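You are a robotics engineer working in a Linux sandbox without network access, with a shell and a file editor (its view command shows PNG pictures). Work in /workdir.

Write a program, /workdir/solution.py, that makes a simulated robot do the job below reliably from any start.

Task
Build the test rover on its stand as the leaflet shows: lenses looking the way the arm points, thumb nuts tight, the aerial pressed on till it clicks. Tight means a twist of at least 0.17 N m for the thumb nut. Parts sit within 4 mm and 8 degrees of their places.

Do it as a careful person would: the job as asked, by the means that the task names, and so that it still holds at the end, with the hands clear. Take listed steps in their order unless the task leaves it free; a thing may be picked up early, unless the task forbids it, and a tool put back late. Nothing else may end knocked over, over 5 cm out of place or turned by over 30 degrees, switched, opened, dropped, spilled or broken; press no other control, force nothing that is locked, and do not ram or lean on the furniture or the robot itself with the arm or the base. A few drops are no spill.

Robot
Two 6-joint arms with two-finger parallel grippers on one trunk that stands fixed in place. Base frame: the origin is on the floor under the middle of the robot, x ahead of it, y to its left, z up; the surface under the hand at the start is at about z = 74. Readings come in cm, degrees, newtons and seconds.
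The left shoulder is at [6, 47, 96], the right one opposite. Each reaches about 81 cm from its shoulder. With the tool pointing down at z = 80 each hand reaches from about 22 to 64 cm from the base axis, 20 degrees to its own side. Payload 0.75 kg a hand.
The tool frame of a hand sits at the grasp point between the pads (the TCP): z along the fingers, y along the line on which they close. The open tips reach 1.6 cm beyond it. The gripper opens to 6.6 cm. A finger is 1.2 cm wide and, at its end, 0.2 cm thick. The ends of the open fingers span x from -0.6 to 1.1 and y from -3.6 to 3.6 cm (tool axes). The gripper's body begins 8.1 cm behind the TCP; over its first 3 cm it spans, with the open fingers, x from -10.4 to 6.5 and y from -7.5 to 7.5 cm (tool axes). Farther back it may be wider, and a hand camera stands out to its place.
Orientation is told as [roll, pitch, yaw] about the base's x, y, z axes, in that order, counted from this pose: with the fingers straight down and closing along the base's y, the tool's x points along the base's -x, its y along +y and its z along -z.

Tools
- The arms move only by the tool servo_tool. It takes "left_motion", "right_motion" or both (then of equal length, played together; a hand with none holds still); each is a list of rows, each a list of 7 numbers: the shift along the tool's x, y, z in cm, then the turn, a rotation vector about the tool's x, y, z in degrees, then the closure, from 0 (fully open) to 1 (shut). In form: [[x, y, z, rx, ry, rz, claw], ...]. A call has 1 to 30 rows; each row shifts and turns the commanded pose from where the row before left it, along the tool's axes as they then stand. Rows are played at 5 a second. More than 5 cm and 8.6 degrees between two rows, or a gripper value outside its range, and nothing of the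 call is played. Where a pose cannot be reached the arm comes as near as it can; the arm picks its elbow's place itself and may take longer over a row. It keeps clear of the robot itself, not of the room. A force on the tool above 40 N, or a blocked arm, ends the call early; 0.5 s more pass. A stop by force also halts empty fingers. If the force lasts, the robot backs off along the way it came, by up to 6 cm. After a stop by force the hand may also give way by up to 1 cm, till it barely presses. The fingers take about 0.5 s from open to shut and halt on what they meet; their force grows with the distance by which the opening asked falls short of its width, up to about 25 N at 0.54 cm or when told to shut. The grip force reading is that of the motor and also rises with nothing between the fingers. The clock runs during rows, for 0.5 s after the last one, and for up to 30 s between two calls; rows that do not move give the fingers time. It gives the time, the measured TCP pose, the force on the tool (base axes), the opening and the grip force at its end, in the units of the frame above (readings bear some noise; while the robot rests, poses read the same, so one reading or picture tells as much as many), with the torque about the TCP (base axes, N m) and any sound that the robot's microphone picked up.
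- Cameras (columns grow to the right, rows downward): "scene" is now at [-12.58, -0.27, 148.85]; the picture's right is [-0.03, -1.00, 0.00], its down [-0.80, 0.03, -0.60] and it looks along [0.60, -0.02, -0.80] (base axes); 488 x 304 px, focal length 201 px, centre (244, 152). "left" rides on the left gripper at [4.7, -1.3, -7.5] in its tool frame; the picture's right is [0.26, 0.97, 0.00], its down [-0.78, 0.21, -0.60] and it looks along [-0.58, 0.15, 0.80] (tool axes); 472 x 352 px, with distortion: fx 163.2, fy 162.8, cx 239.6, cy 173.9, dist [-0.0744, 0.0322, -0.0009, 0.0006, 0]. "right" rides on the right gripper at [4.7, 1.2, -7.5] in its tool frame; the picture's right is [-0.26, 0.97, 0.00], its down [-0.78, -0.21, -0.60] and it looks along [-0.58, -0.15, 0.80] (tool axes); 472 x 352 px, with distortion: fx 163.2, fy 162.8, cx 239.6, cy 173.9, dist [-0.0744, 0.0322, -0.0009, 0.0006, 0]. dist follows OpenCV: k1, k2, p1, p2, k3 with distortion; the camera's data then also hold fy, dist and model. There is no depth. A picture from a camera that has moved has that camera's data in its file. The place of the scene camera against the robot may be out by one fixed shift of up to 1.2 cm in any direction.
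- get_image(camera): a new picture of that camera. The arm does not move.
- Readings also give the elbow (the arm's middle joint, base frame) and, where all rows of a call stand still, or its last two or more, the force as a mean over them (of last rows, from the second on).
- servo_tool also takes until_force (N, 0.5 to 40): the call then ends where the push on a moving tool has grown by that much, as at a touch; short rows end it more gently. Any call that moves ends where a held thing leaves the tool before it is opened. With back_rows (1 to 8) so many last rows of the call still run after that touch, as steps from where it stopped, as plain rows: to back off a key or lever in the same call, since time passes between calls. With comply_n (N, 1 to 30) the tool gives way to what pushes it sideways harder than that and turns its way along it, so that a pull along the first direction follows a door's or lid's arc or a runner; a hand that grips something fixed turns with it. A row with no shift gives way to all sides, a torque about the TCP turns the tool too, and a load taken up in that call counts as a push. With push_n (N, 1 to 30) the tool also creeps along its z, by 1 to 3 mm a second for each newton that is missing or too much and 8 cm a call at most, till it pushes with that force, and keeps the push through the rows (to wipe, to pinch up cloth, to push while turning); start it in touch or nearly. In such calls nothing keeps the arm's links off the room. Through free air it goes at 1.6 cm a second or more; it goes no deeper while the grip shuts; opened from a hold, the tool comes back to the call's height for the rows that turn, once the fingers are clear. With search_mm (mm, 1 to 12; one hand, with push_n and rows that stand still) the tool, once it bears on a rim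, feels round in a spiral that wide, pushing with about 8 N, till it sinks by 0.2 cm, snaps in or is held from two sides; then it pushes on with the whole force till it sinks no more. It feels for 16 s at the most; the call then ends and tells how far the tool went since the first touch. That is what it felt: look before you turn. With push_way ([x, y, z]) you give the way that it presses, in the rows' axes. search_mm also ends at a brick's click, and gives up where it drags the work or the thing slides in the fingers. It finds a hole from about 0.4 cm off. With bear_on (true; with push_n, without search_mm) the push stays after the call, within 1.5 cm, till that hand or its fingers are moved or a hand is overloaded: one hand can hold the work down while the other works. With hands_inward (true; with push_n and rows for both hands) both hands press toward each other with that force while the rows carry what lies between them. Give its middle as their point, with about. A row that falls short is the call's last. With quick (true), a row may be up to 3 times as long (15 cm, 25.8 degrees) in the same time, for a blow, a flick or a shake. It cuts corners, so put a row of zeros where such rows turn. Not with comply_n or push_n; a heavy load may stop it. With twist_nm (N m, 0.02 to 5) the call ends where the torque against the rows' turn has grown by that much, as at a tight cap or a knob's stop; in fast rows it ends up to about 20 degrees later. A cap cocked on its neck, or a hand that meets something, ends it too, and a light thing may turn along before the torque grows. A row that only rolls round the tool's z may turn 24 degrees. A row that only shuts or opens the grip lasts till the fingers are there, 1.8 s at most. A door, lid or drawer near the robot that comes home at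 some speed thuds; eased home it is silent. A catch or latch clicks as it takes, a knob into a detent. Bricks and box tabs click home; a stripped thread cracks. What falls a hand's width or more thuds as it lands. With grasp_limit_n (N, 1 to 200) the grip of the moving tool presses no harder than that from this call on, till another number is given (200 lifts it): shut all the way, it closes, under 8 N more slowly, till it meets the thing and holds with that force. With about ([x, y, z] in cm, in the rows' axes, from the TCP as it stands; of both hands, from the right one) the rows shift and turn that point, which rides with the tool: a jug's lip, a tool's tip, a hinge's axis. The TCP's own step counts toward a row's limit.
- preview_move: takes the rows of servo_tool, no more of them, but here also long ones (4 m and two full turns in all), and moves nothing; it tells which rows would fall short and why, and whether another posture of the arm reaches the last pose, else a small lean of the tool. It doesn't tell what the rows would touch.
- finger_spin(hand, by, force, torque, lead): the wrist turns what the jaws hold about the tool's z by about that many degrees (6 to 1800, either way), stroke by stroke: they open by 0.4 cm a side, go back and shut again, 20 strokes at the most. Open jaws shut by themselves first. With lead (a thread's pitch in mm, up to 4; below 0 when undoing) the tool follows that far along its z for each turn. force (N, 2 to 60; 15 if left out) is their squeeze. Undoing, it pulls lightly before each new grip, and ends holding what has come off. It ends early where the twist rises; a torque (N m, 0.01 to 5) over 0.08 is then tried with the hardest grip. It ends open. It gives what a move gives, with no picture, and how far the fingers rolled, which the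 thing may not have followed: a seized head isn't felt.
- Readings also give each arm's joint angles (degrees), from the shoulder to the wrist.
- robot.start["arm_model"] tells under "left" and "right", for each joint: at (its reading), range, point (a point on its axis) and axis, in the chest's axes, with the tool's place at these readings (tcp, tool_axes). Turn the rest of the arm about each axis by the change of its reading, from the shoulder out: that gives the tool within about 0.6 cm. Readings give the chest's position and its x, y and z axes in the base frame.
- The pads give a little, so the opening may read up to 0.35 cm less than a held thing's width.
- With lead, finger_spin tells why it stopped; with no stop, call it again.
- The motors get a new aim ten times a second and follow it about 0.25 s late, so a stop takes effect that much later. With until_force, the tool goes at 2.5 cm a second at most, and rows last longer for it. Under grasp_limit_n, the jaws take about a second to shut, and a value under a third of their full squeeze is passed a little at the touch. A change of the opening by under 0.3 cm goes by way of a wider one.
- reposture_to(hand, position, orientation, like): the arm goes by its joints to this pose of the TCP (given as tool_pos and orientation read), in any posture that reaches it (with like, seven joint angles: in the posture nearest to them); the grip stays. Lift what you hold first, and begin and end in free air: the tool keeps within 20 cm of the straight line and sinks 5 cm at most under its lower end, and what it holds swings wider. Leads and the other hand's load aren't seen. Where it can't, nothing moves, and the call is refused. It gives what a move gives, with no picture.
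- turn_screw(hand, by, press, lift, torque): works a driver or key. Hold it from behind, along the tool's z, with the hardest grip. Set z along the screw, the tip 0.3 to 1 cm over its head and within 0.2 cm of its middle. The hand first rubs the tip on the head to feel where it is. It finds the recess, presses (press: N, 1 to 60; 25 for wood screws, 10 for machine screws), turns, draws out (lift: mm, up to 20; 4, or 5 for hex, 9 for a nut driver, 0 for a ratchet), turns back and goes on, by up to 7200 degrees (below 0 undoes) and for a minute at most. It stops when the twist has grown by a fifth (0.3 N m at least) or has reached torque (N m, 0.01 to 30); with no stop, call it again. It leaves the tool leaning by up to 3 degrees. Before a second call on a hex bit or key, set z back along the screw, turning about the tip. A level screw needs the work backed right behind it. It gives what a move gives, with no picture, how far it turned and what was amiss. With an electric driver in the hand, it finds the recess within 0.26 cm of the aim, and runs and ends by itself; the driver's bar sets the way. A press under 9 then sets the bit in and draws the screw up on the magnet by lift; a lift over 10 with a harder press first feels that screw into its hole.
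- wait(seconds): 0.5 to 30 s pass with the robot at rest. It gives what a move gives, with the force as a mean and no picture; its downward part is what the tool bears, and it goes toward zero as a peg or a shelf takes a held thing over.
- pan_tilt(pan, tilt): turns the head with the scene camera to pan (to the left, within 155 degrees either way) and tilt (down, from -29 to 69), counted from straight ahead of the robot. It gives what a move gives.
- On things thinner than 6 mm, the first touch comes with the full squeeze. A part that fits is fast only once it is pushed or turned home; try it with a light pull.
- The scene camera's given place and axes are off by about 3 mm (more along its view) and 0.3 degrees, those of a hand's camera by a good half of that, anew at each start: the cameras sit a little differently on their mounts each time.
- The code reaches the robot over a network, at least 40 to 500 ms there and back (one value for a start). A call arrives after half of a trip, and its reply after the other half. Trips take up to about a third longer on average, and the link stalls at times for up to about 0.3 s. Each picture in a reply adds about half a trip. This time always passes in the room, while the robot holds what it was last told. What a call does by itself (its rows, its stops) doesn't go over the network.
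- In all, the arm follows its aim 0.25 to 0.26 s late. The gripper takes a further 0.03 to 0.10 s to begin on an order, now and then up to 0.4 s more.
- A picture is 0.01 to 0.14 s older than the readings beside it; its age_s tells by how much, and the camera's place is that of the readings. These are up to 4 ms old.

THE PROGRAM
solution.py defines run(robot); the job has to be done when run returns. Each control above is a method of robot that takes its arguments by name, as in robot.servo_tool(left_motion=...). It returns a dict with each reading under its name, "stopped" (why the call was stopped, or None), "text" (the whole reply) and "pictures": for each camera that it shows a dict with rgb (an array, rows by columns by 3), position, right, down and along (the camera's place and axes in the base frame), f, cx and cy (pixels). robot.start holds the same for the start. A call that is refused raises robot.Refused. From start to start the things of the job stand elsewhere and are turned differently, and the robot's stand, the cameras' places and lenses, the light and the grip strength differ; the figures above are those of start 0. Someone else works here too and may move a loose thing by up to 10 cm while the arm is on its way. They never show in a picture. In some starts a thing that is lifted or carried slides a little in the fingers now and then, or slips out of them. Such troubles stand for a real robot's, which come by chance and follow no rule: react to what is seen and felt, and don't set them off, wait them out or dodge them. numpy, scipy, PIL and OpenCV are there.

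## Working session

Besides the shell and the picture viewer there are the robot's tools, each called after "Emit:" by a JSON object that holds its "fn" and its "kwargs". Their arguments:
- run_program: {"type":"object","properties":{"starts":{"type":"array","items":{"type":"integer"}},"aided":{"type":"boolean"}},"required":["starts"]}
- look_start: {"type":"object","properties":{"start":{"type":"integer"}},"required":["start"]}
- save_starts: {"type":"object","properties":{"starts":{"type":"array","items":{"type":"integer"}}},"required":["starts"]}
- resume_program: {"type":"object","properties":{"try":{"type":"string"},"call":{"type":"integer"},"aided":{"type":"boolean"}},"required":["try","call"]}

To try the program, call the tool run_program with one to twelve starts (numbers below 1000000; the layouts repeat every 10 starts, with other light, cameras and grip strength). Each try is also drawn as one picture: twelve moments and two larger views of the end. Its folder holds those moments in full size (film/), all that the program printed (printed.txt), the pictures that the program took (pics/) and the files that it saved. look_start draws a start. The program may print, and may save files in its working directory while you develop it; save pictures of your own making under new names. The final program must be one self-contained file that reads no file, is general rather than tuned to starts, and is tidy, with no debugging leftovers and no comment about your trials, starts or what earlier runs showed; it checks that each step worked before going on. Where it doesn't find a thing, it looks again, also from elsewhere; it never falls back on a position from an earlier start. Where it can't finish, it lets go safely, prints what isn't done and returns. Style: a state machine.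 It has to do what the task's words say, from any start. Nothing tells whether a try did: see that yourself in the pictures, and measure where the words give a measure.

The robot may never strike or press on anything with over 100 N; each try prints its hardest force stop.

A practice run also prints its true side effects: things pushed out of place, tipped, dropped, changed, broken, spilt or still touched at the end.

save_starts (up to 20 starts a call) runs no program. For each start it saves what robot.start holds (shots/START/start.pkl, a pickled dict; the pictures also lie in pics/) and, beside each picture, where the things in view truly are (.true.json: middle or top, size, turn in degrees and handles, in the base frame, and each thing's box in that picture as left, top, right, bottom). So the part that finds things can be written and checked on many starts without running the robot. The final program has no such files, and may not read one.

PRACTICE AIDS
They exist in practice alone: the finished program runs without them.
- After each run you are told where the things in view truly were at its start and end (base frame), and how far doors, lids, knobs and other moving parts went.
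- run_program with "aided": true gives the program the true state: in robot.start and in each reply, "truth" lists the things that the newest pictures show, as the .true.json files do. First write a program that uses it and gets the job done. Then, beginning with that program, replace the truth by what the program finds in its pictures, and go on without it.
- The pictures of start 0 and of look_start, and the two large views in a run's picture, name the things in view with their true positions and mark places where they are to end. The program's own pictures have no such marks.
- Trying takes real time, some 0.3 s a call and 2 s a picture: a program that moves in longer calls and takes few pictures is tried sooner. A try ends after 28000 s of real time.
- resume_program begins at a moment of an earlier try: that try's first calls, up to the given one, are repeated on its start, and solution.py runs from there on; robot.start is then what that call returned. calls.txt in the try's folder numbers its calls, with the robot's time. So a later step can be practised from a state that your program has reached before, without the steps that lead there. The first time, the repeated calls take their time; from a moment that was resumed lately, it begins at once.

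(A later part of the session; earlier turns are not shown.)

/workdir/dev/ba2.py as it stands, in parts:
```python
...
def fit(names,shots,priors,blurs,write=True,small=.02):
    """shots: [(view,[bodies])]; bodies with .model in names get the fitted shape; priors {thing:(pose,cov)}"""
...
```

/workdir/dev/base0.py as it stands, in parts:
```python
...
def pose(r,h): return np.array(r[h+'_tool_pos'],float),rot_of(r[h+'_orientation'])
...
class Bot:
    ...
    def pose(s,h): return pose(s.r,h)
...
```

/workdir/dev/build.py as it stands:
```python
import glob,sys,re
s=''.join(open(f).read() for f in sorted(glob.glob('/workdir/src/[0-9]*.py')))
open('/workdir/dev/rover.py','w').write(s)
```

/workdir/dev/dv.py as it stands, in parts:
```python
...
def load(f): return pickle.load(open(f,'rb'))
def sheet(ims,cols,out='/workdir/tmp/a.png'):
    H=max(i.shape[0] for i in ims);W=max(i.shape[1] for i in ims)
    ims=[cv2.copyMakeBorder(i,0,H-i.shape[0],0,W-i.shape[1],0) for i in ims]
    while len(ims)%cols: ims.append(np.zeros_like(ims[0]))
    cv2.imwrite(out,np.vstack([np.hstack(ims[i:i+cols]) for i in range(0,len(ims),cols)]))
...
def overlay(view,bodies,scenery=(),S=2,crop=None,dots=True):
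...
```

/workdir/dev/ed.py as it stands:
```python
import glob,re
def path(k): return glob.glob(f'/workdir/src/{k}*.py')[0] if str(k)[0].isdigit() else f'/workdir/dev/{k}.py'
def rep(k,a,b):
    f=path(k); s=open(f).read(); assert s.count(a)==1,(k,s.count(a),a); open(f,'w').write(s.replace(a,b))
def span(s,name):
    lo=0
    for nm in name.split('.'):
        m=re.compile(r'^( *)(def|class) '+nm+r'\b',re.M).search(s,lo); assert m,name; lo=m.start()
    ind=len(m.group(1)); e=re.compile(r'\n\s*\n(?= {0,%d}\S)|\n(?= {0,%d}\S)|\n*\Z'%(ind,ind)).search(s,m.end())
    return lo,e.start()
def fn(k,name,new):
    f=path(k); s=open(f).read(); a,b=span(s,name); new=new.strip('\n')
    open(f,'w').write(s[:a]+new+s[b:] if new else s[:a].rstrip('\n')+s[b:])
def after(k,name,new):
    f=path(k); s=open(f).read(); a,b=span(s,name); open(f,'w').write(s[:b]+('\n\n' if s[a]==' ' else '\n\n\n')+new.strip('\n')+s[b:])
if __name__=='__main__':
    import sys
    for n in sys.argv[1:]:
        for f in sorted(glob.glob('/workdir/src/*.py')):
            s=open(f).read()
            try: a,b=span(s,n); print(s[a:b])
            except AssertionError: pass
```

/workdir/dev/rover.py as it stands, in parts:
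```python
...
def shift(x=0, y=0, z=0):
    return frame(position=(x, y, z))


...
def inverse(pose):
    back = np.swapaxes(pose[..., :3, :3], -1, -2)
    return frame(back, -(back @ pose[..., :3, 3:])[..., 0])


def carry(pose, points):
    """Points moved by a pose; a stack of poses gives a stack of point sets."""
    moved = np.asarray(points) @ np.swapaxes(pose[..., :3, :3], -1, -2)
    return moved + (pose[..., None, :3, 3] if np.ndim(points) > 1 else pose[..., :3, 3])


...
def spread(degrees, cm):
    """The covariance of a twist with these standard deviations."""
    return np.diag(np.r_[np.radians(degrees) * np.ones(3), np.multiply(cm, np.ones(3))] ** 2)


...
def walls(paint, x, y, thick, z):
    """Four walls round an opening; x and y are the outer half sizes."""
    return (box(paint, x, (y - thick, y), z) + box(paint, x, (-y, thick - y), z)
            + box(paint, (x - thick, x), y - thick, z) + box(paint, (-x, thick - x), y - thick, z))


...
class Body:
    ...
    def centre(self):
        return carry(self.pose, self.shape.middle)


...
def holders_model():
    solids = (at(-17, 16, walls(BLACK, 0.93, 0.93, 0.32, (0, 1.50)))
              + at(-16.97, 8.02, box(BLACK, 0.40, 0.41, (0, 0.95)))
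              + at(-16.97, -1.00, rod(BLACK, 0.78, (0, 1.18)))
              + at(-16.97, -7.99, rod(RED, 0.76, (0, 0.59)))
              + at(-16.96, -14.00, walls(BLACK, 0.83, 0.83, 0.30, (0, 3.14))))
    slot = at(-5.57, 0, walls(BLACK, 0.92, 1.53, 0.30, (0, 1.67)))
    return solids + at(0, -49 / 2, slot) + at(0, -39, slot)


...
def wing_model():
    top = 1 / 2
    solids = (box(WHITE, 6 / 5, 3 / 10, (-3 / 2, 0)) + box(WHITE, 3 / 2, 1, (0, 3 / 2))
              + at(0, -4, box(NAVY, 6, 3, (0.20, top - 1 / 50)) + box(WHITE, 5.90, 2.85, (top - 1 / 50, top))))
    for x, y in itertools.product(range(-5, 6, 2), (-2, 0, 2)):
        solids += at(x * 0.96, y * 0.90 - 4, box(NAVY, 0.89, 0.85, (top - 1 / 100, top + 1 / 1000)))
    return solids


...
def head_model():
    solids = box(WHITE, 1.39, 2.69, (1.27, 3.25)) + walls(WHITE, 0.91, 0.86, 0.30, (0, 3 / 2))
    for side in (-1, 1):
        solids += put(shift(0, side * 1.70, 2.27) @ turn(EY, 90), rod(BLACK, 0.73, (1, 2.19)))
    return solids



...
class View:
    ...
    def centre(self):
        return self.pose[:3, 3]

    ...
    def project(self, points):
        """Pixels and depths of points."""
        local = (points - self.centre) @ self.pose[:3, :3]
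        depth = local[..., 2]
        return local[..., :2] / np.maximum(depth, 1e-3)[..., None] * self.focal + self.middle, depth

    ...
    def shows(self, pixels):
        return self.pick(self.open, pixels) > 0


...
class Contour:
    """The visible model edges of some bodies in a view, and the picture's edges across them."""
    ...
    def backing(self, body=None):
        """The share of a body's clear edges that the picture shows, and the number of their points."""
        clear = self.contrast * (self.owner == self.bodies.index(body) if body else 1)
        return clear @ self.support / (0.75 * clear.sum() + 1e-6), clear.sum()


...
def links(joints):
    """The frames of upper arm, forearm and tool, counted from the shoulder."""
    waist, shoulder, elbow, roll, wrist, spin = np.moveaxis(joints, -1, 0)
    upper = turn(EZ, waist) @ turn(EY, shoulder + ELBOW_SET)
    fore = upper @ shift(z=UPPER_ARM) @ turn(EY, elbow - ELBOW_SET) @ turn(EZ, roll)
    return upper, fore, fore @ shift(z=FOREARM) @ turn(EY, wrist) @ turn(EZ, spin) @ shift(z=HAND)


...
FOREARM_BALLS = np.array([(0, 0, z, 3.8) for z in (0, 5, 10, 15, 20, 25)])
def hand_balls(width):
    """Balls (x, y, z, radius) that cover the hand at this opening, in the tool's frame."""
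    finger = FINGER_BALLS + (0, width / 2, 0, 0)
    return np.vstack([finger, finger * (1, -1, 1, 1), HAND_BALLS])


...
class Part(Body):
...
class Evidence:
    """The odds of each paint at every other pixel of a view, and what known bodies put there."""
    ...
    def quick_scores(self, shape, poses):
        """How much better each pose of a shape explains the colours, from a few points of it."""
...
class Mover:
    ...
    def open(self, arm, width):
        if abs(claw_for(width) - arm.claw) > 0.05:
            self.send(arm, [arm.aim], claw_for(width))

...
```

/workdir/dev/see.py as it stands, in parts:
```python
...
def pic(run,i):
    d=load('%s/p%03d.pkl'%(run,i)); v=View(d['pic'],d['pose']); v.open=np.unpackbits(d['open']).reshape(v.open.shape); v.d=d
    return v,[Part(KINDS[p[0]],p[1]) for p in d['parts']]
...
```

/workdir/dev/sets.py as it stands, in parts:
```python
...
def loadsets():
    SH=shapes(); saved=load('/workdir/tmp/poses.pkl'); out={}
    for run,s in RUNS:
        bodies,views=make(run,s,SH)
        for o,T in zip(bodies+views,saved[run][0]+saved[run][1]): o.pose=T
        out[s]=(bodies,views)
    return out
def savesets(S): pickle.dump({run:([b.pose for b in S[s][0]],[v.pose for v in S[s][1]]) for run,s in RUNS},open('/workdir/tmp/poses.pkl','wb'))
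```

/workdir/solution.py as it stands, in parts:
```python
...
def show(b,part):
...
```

View /workdir/tmp/a.png

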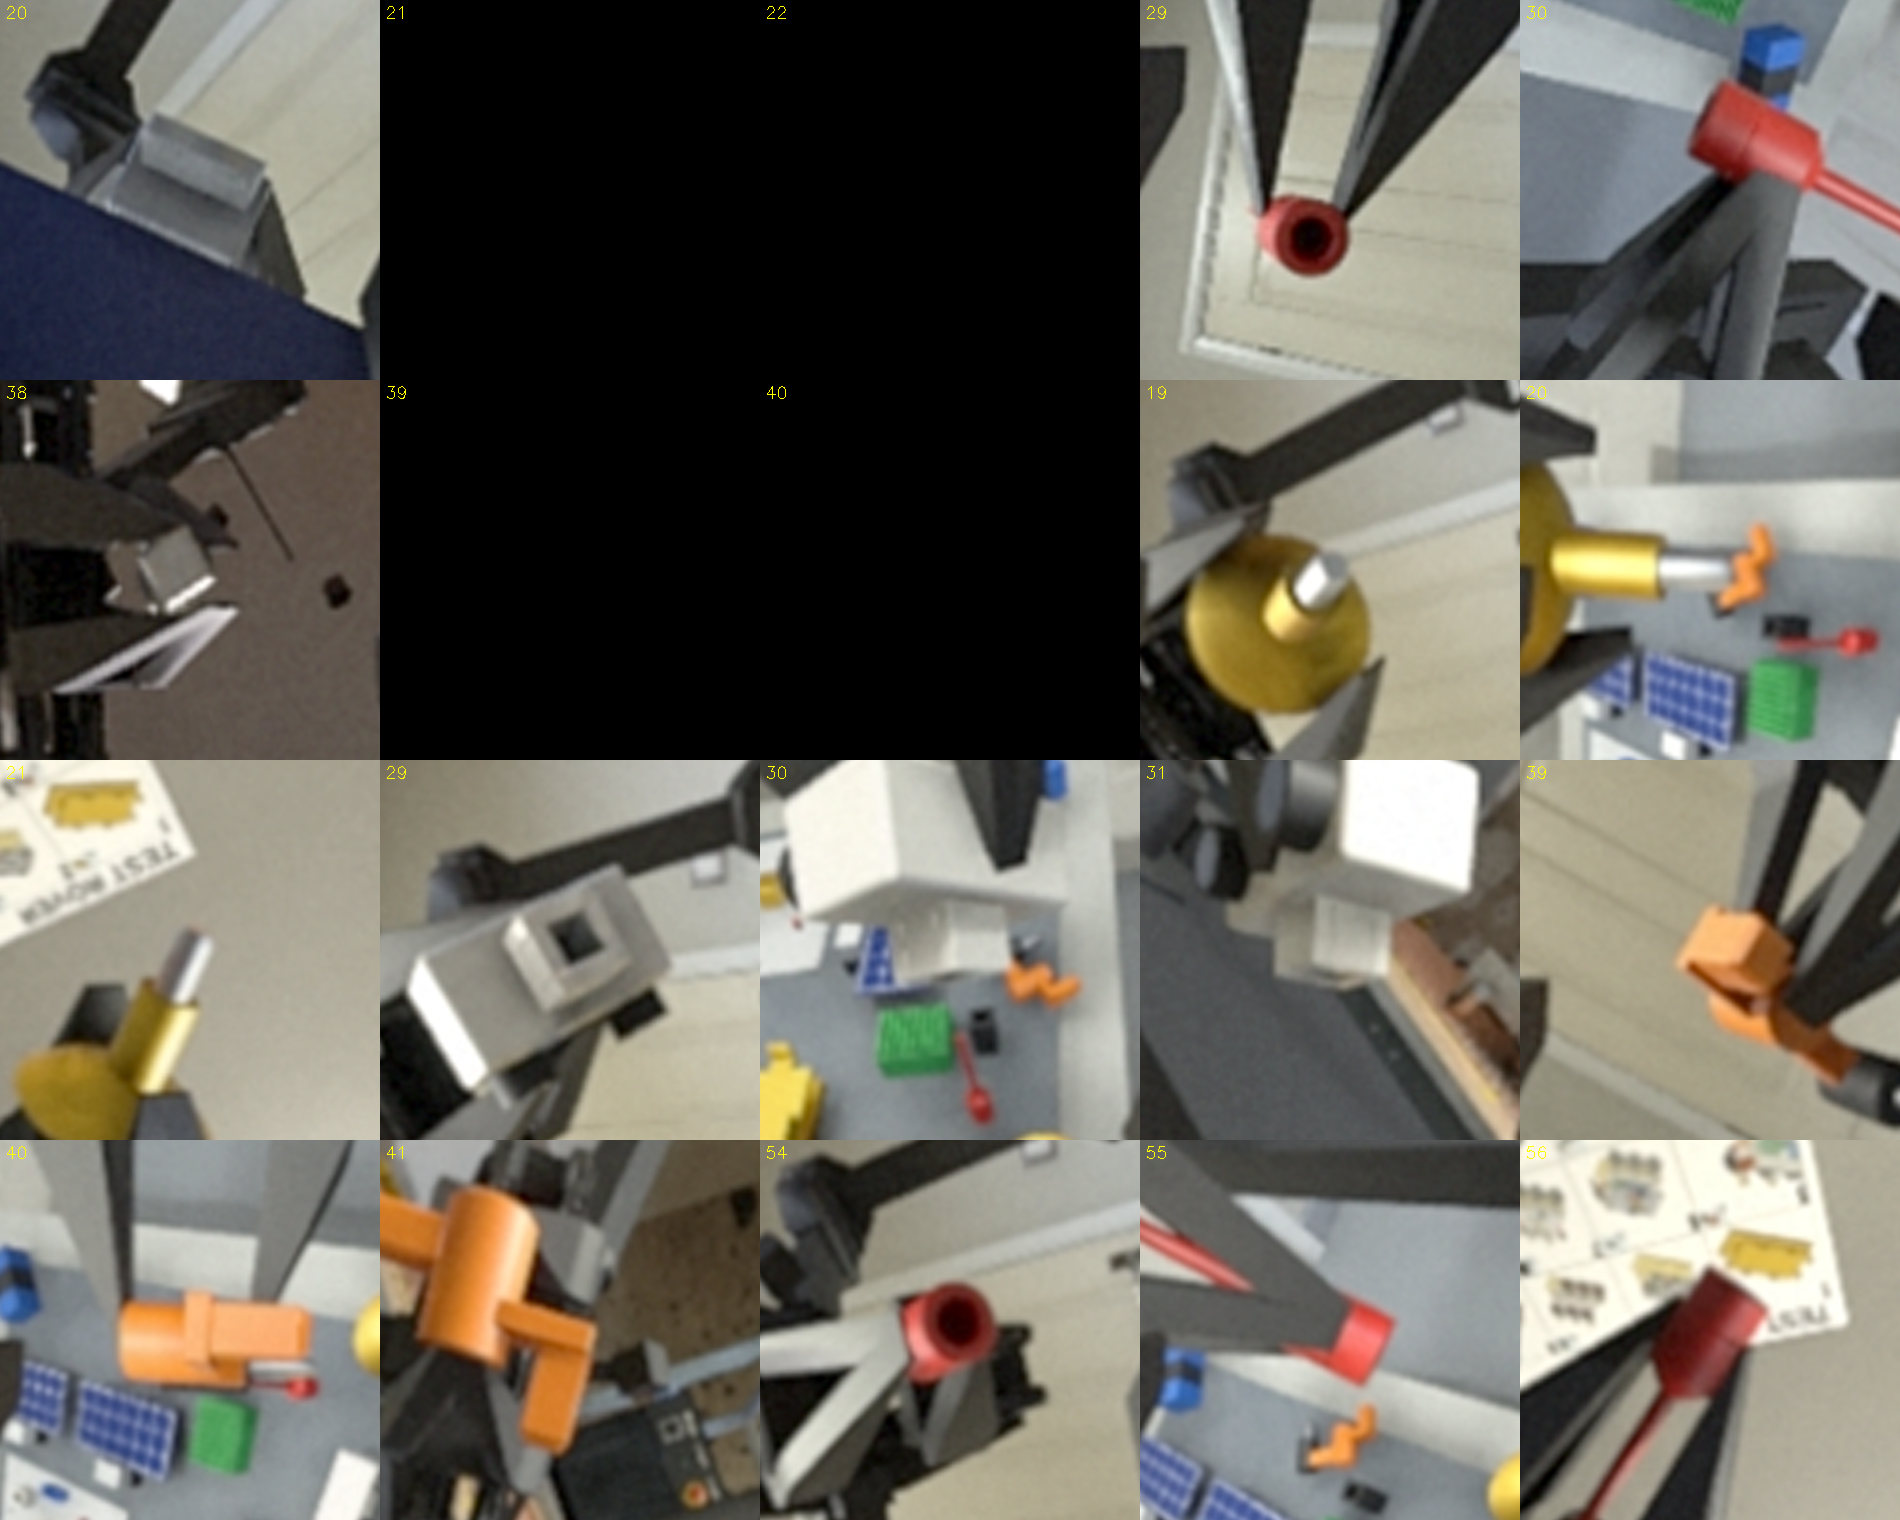

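```bash
cd /workdir/dev && cat > /tmp/e.py <<'EOF'
from ed import *
rep(30,"box(WHITE, 6 / 5, 3 / 10, (-3 / 2, 0)) +","at(0, 0.40, box(WHITE, 1.20, 3 / 10, (-3 / 2, 0))) +")
rep(30,"at(-5.57, 0, walls(BLACK, 0.92, 1.53, 0.30, (0, 1.67)))","at(-5.30, 0, walls(BLACK, 0.66, 1.53, 0.30, (0, 1.67)))")
rep(30,"walls(WHITE, 0.91, 0.86, 0.30, (0, 3 / 2))","walls(WHITE, 0.91, 0.91, 0.35, (0, 3 / 2))")
EOF
PYTHONPATH=. python3 /tmp/e.py; cat > t1.py <<'EOF'
from see import *
import ba2,sets
shots=[]; pri={}; M={'solar wing':'wing','red aerial':'whip','dish':'dish','camera head':'head','coring arm':'arm','mast':'mast'}; show=[]
for s,ids in((11,(19,20)),(11,(28,29,30)),(12,(18,19,20,21)),(12,(28,29,30,31)),(12,(38,39,40,41)),(12,(53,54,55,56))):
    run='/workdir/runs/019_start%d'%s; v,parts=pic(run,ids[-1]); b=parts[v.d['focus']]; b.model=M[b.name]; pri[b]=(b.pose,spread(3,.3))
    for i in ids:
        v,ps=pic(run,i); v.pose=b.pose@inverse(ps[v.d['focus']].pose)@v.pose
        if i!=ids[0]: v.open[2:150,2:-2]=1
        pri[v]=(v.pose,spread(1.5,.5)); Fit([v],spread(1,.3)).run(Contour(v,[b],(),1,6)); shots.append((v,[b]))
        if (s,i) in((11,20),(11,30),(12,20),(12,29),(12,30),(12,41)): show.append((v,b))
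S=sets.loadsets()
for s,(bodies,views) in S.items():
    for b in bodies:
        b.model=b.name
        if b.name in M.values(): pri[b]=(b.pose,spread(1,.2))
    for v in views:
        if v.cam!='scene' and v.centre[0]<-5 and v.centre[1]<25: shots.append((v,bodies)); pri[v]=(v.pose,spread(.5,.2))
ba2.fit(list(M.values())+['holders'],shots,pri,(2,1.5,1.5,1,1,.8,.8),small=.1); sets.savesets(S)
sheet([overlay(v,[b],S=4,crop=(carry(b.pose,(0,0,1)),3.5,330)) for v,b in show],6)
for s,(bodies,views) in S.items(): print([b.pose[:3,3] for b in bodies if b.name in('whip','mast')])
EOF
python3 t1.py; cp ../tmp/a.png ../tmp/b.png;  python3 see.py 019_start11 3 4 5 8 9 019_start12:3 4 5 8 9 S=1 n=4 top=240 d=0
```

```text
backing 0.886
    solids = (at(-17, 16, walls(BLACK, 0.93, 0.93, 0.33, (0, 1.52)))
              + at(-16.98, 8.02, box(BLACK, 0.40, 0.41, (0, 0.96)))
              + at(-16.99, -0.98, rod(BLACK, 0.79, (0, 1.17)))
              + at(-16.99, -7.99, rod(RED, 0.77, (0, 0.62)))
              + at(-16.98, -13.99, walls(BLACK, 0.84, 0.84, 0.30, (0, 3.13))))
    slot = at(-5.28, 0, walls(BLACK, 0.64, 1.51, 0.30, (0, 1.63)))
    return (box(ORANGE, 0.48, 0.48, (-1.91, 0)) + box(ORANGE, 0.67, (-2, 0.42), (0, 0.55))
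            + at(0, -2.11, rod(ORANGE, 0.89, (-0.59, 2.24))) + box(ORANGE, 0.41, (-6, -2), (0.82, 1.79))
            + at(0, -6.01, rod(BLACK, 0.87, (-0.52, 2.11)) + rod(METAL, 0.17, (-2.24, 0))))
    solids = (at(0, 0.36, box(WHITE, 1.17, 3 / 10, (-3 / 2, 0))) + box(WHITE, 3 / 2, 1, (0, 3 / 2))
              + at(0, -4, box(NAVY, 6, 3, (0.26, top - 1 / 50)) + box(WHITE, 5.83, 2.82, (top - 1 / 50, top))))
        solids += at(x * 0.95, y * 0.92 - 4, box(NAVY, 0.88, 0.85, (top - 1 / 100, top + 1 / 1000)))
    return (box(WHITE, 0.61, 0.58, (0, 17 / 10)) + rod(WHITE, 0.92, (1.94, 1.94))
            + rod(WHITE, 0.71, (17 / 10, 10)) + rod(GOLD, 0.89, (9.77, 10.35))
            + box(METAL, 0.43, 0.43, (10, 11.54)))
    shoulder = 1.84
    return (rod(RED, 0.78, (0, shoulder)) + rod(RED, 0.81, (shoulder, 2.37), 0.27)
            + rod(RED, 0.21, (1, 7.67)))
    rim = 4.43
    return (rod(METAL, 0.38, (0, 2)) + rod(GOLD, 0.67, (1.29, 39 / 10))
            + rod(GOLD, 0.82, (3.45, rim), 2.49) + rod(METAL, 0.30, (9 / 2, 4.48)))
    solids = box(WHITE, 1.39, 2.68, (1.22, 3.20)) + walls(WHITE, 0.86, 0.86, 0.41, (0, 3 / 2))
        solids += put(shift(0, side * 1.70, 2.25) @ turn(EY, 90), rod(BLACK, 0.73, (1, 2.19)))
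unsure [('holders', 0.3), ('dish', 0.82), ('dish', 3.45)]
[array([-16.98,  16.01,   0.03]), array([-16.98,  -7.97,   0.24])]
[array([-16.99,  16.02,   0.05]), array([-16.96,  -7.97,   0.29])]
[array([-16.99,  15.99,   0.01]), array([-16.98,  -7.98,   0.27])]/workdir/dev/rover.py:174: RuntimeWarning: invalid value encountered in divide
  slope, out = (upper - lower) / (2 * half), np.sqrt(x * x + y * y)
```

View /workdir/tmp/b.png

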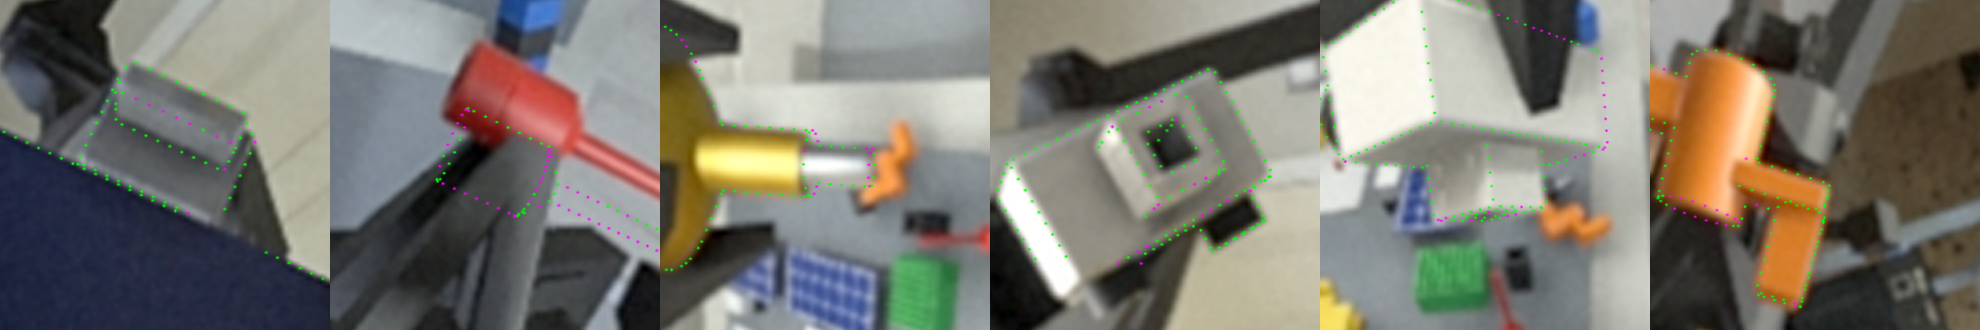

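View /workdir/tmp/a.png

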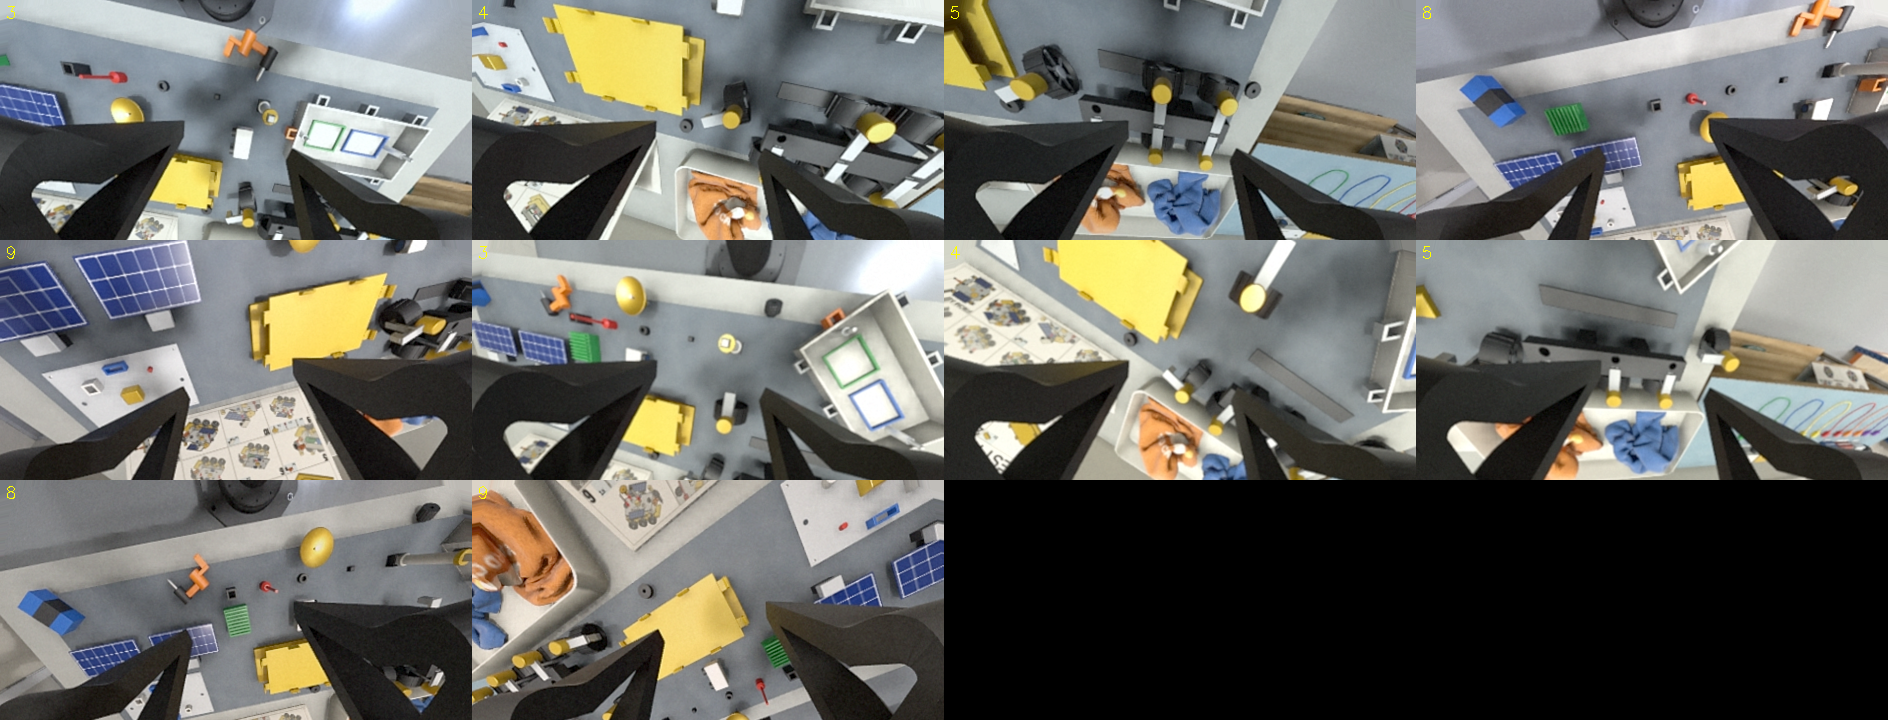

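```bash
cd /workdir/dev && cat > t1.py <<'EOF'
from see import *
seen={}
for f in sorted(glob.glob('/workdir/runs/019*/p*.pkl')):
    for t in load(f)['truth'] or []: seen[t['name']]=t
for t in seen.values(): print(t['name'],t['size'],t['centre'],t['tilt'],t.get('foot_top_z'))
ims=[]
for run,i in(('019_start11',30),('019_start12',56)):
    v,parts=pic('/workdir/runs/'+run,i); b=parts[v.d['focus']]; v.open[2:150,2:-2]=1; e=Evidence(v,[]); 
    best=None
    for k in range(40):
        q=Part(WHIP,shift(*RANDOM.normal(0,.7,3))@b.pose); c=Fit([q],spread(4,.3)).run(Contour(v,[q],(),1,6)); sc=c.backing()[0]+e.quick_scores(q.shape,q.pose[None])[0]/5
        if not best or sc>best[0]: best=sc,q
    ims.append(overlay(v,[best[1]],S=5,crop=(carry(best[1].pose,(0,0,3.5)),5,400)))
import sets
for s,(bodies,views) in sets.loadsets().items():
    if s!=1: continue
    for p in ([8.2,8.3,.6],[-1,47.5,-.4]):
        p=np.array(p); vs=sorted([v for v in views if v.shows(v.project(p)[0]) and v.project(p)[1]>3],key=lambda v:norm(v.centre-p))[:2]
        ims+=[overlay(v,[Part(NUT,shift(*p-(0,0,.6)))],S=8,crop=(p,3,400),dots=False) for v in vs]
sheet(ims[:5],5)
EOF
python3 t1.py 2>&1 | grep -v -i "warn\|slope"
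```

```text
rover chassis [21.4, 12.7, 6.3] [40.4, 28.7, 78.1] 0 [75.0, 81.3]
wheel leg [6.0, 5.8, 9.7] [63.0, 9.1, 79.8] 0 [75.0, 84.7]
rover battery [6.2, 3.6, 3.0] [36.6, -49.5, 76.5] 0 [75.0, 78.0]
rover computer [5.2, 4.2, 3.0] [44.0, -20.1, 76.5] 0 [75.0, 78.0]
rover deck [20.0, 12.6, 2.6] [60.5, -40.3, 76.3] 0 [75.0, 77.6]
solar wing [12.0, 8.0, 3.0] [47.3, -45.3, 76.7] 0 [75.2, 78.2]
camera mast [1.8, 1.8, 11.6] [39.0, 9.7, 80.8] 0 [75.0, 86.6]
camera head [3.6, 5.4, 3.4] [44.9, -7.6, 76.7] 0 [75.0, 78.4]
dish aerial [5.0, 5.0, 4.7] [34.6, -7.1, 77.3] 0 [75.0, 79.7]
coring arm [1.8, 7.4, 4.9] [35.9, -26.3, 75.9] 90 [75.0, 76.8]
thumb nut [2.5, 2.5, 1.8] [64.2, 12.0, 75.9] 0 [75.0, 76.8]
whip aerial [1.6, 1.6, 8.0] [36.6, -9.2, 75.8] 90 [74.7, 76.9]
```

View /workdir/tmp/a.png

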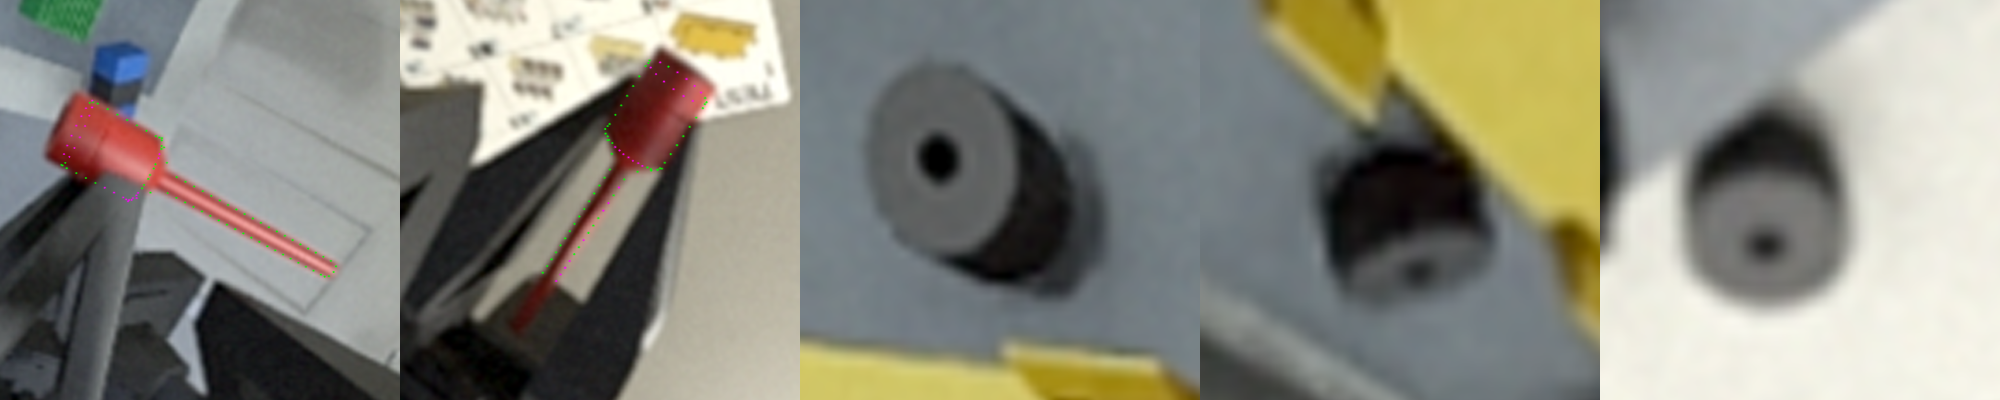

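```bash
cd /workdir/dev && cat > t1.py <<'EOF'
from sets import *
import collections
D=collections.defaultdict(list)
for s,(bodies,views) in loadsets().items():
    for b in bodies[4:]:
        if b.pose[2,2]>.999: D[b.name].append((b.pose[2,3],b.pose[2,3]+b.shape.high[2],getattr(b,'truth',{}).get('foot_top_z',[75,75])[1]-75))
for k,v in D.items(): print(k,np.array(v[:3]).tolist().__repr__()[:0],*np.array(v[:3]))
EOF
python3 t1.py 2>&1 | grep -v -i "warn\|slope"; grep -h "SEATED" ../runs/01[35]*/printed.txt | cut -d] -f2-; python3 - <<'EOF'
from dv import *
L=load('/workdir/runs/019_start11/moves.pkl'); last={}
for m in L:
    last[m['side']]=m['q']
    if m['n'] in (105,106,108,109,165,166,168):
        q=last; A={}
        for h in q:
            sh=shift(6,47 if h=='left' else -47,96); u,f,t=links(q[h]); hb=hand_balls(5); A[h]=np.vstack([carry(sh@t,hb[:,:3]),carry(sh@f,FOREARM_BALLS[:,:3])]),np.r_[hb[:,3],FOREARM_BALLS[:,3]]
        print(m['n'],m['side'],m['q0'].round(),m['aims'][-1].round(),m['q'].round(),len(m['aims']),(cdist(A['left'][0],A['right'][0])-A['left'][1][:,None]-A['right'][1]).min().round(1), m['aims'][min(len(m['aims'])-1,{105:16,108:18,165:9}.get(m['n'],0))].round())
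EOF
grep -h "meet the" ../runs/019_start11/printed.txt | head -3 | cut -c1-400
```

```text
chassis  [0.2  6.26 6.3 ] [0.22 6.28 6.3 ] [0.19 6.25 6.3 ]
leg  [ 8.27 10.14 10.2 ] [ 8.32 10.19 10.2 ] [7.79 9.66 9.7 ]
battery  [0.11 2.98 3.  ] [0.1  2.97 3.  ] [0.08 2.95 3.  ]
computer  [0.08 2.93 3.  ] [0.08 2.93 3.  ] [0.05 2.9  3.  ]
deck  [0.07 2.49 2.6 ] [0.09 2.51 2.6 ] [0.03 2.45 2.6 ]
wing  [1.55 3.05 3.2 ] [1.6 3.1 3.2] [1.57 3.07 3.2 ]
mast  [ 0.03 11.57 11.6 ] [ 0.05 11.59 11.6 ] [ 0.01 11.55 11.6 ]
head  [0.13 3.33 3.4 ] [0.12 3.32 3.4 ] [0.08 3.28 3.4 ]
dish  [0.15 4.65 4.7 ] [0.18 4.68 4.7 ] [0.16 4.66 4.7 ]
whip  [0.24 7.91 0.  ] [0.29 7.96 0.  ] [0.27 7.94 0.  ]
   SEATED? chassis [-0.1   0.   -0.4  -0.41 -0.44  0.39]
   SEATED? wheel leg [ 0.5  -1.6  -0.4  -0.01 -0.08 -0.09]
   SEATED? chassis [-0.1  -0.    0.5  -0.01  0.05  0.21]
   SEATED? wheel leg [-0.8  -0.2  -3.4  -0.66 -0.79 -0.02]
   SEATED? wheel leg [-1.6  -1.4  -0.3  -0.01  0.02  0.02]
   SEATED? wheel leg [ 0.5   1.3   0.1   0.12 -0.11 -0.03]
   SEATED? wheel leg [ 1.    1.2  -0.5  -0.01 -0.06  0.13]
106 left [-35.  43.  82. -98.  94.  98.] [-85.  42.  89. 111.  94.  53.] [-49.  39.  84.  23.  75.  50.] 42 8.1 [-34.  42.  83. -99.  91.  98.]
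109 left [-49.  39.  84.  23.  75.  49.] [-71.  29. 103.  -4.  93. -75.] [-49.  33. 101. -41.  82.   4.] 34 11.4 [-86.  41.  89. 108.  95.  54.]
166 right [  36.   46.   96.  113.   99. -119.] [  88.   25.  102. -104.   74.  -29.] [ 49.  41.  98.  59.  93. -97.] 34 7.1 [  37.   43.   96.  110.   99. -118.]
[105 203s 282s] TEXT ["left hand out of reach, approached as far as the arm can: row 17 (row 17: the arm would meet the robot's body; short by 1.6 cm and 7.0 degrees)"]
[108 212s 293s] TEXT ["left hand out of reach, approached as far as the arm can: row 19 (row 19: the arm would meet the robot's body; short by 1.3 cm and 6.0 degrees)"]
[109 213s 294s] TEXT ["left hand out of reach, approached as far as the arm can: row 1 (row 1: the arm would meet the robot's body; short by 1.8 cm and 6.0 degrees)"]/workdir/dev/rover.py:174: RuntimeWarning: invalid value encountered in divide
  slope, out = (upper - lower) / (2 * half), np.sqrt(x * x + y * y)
```

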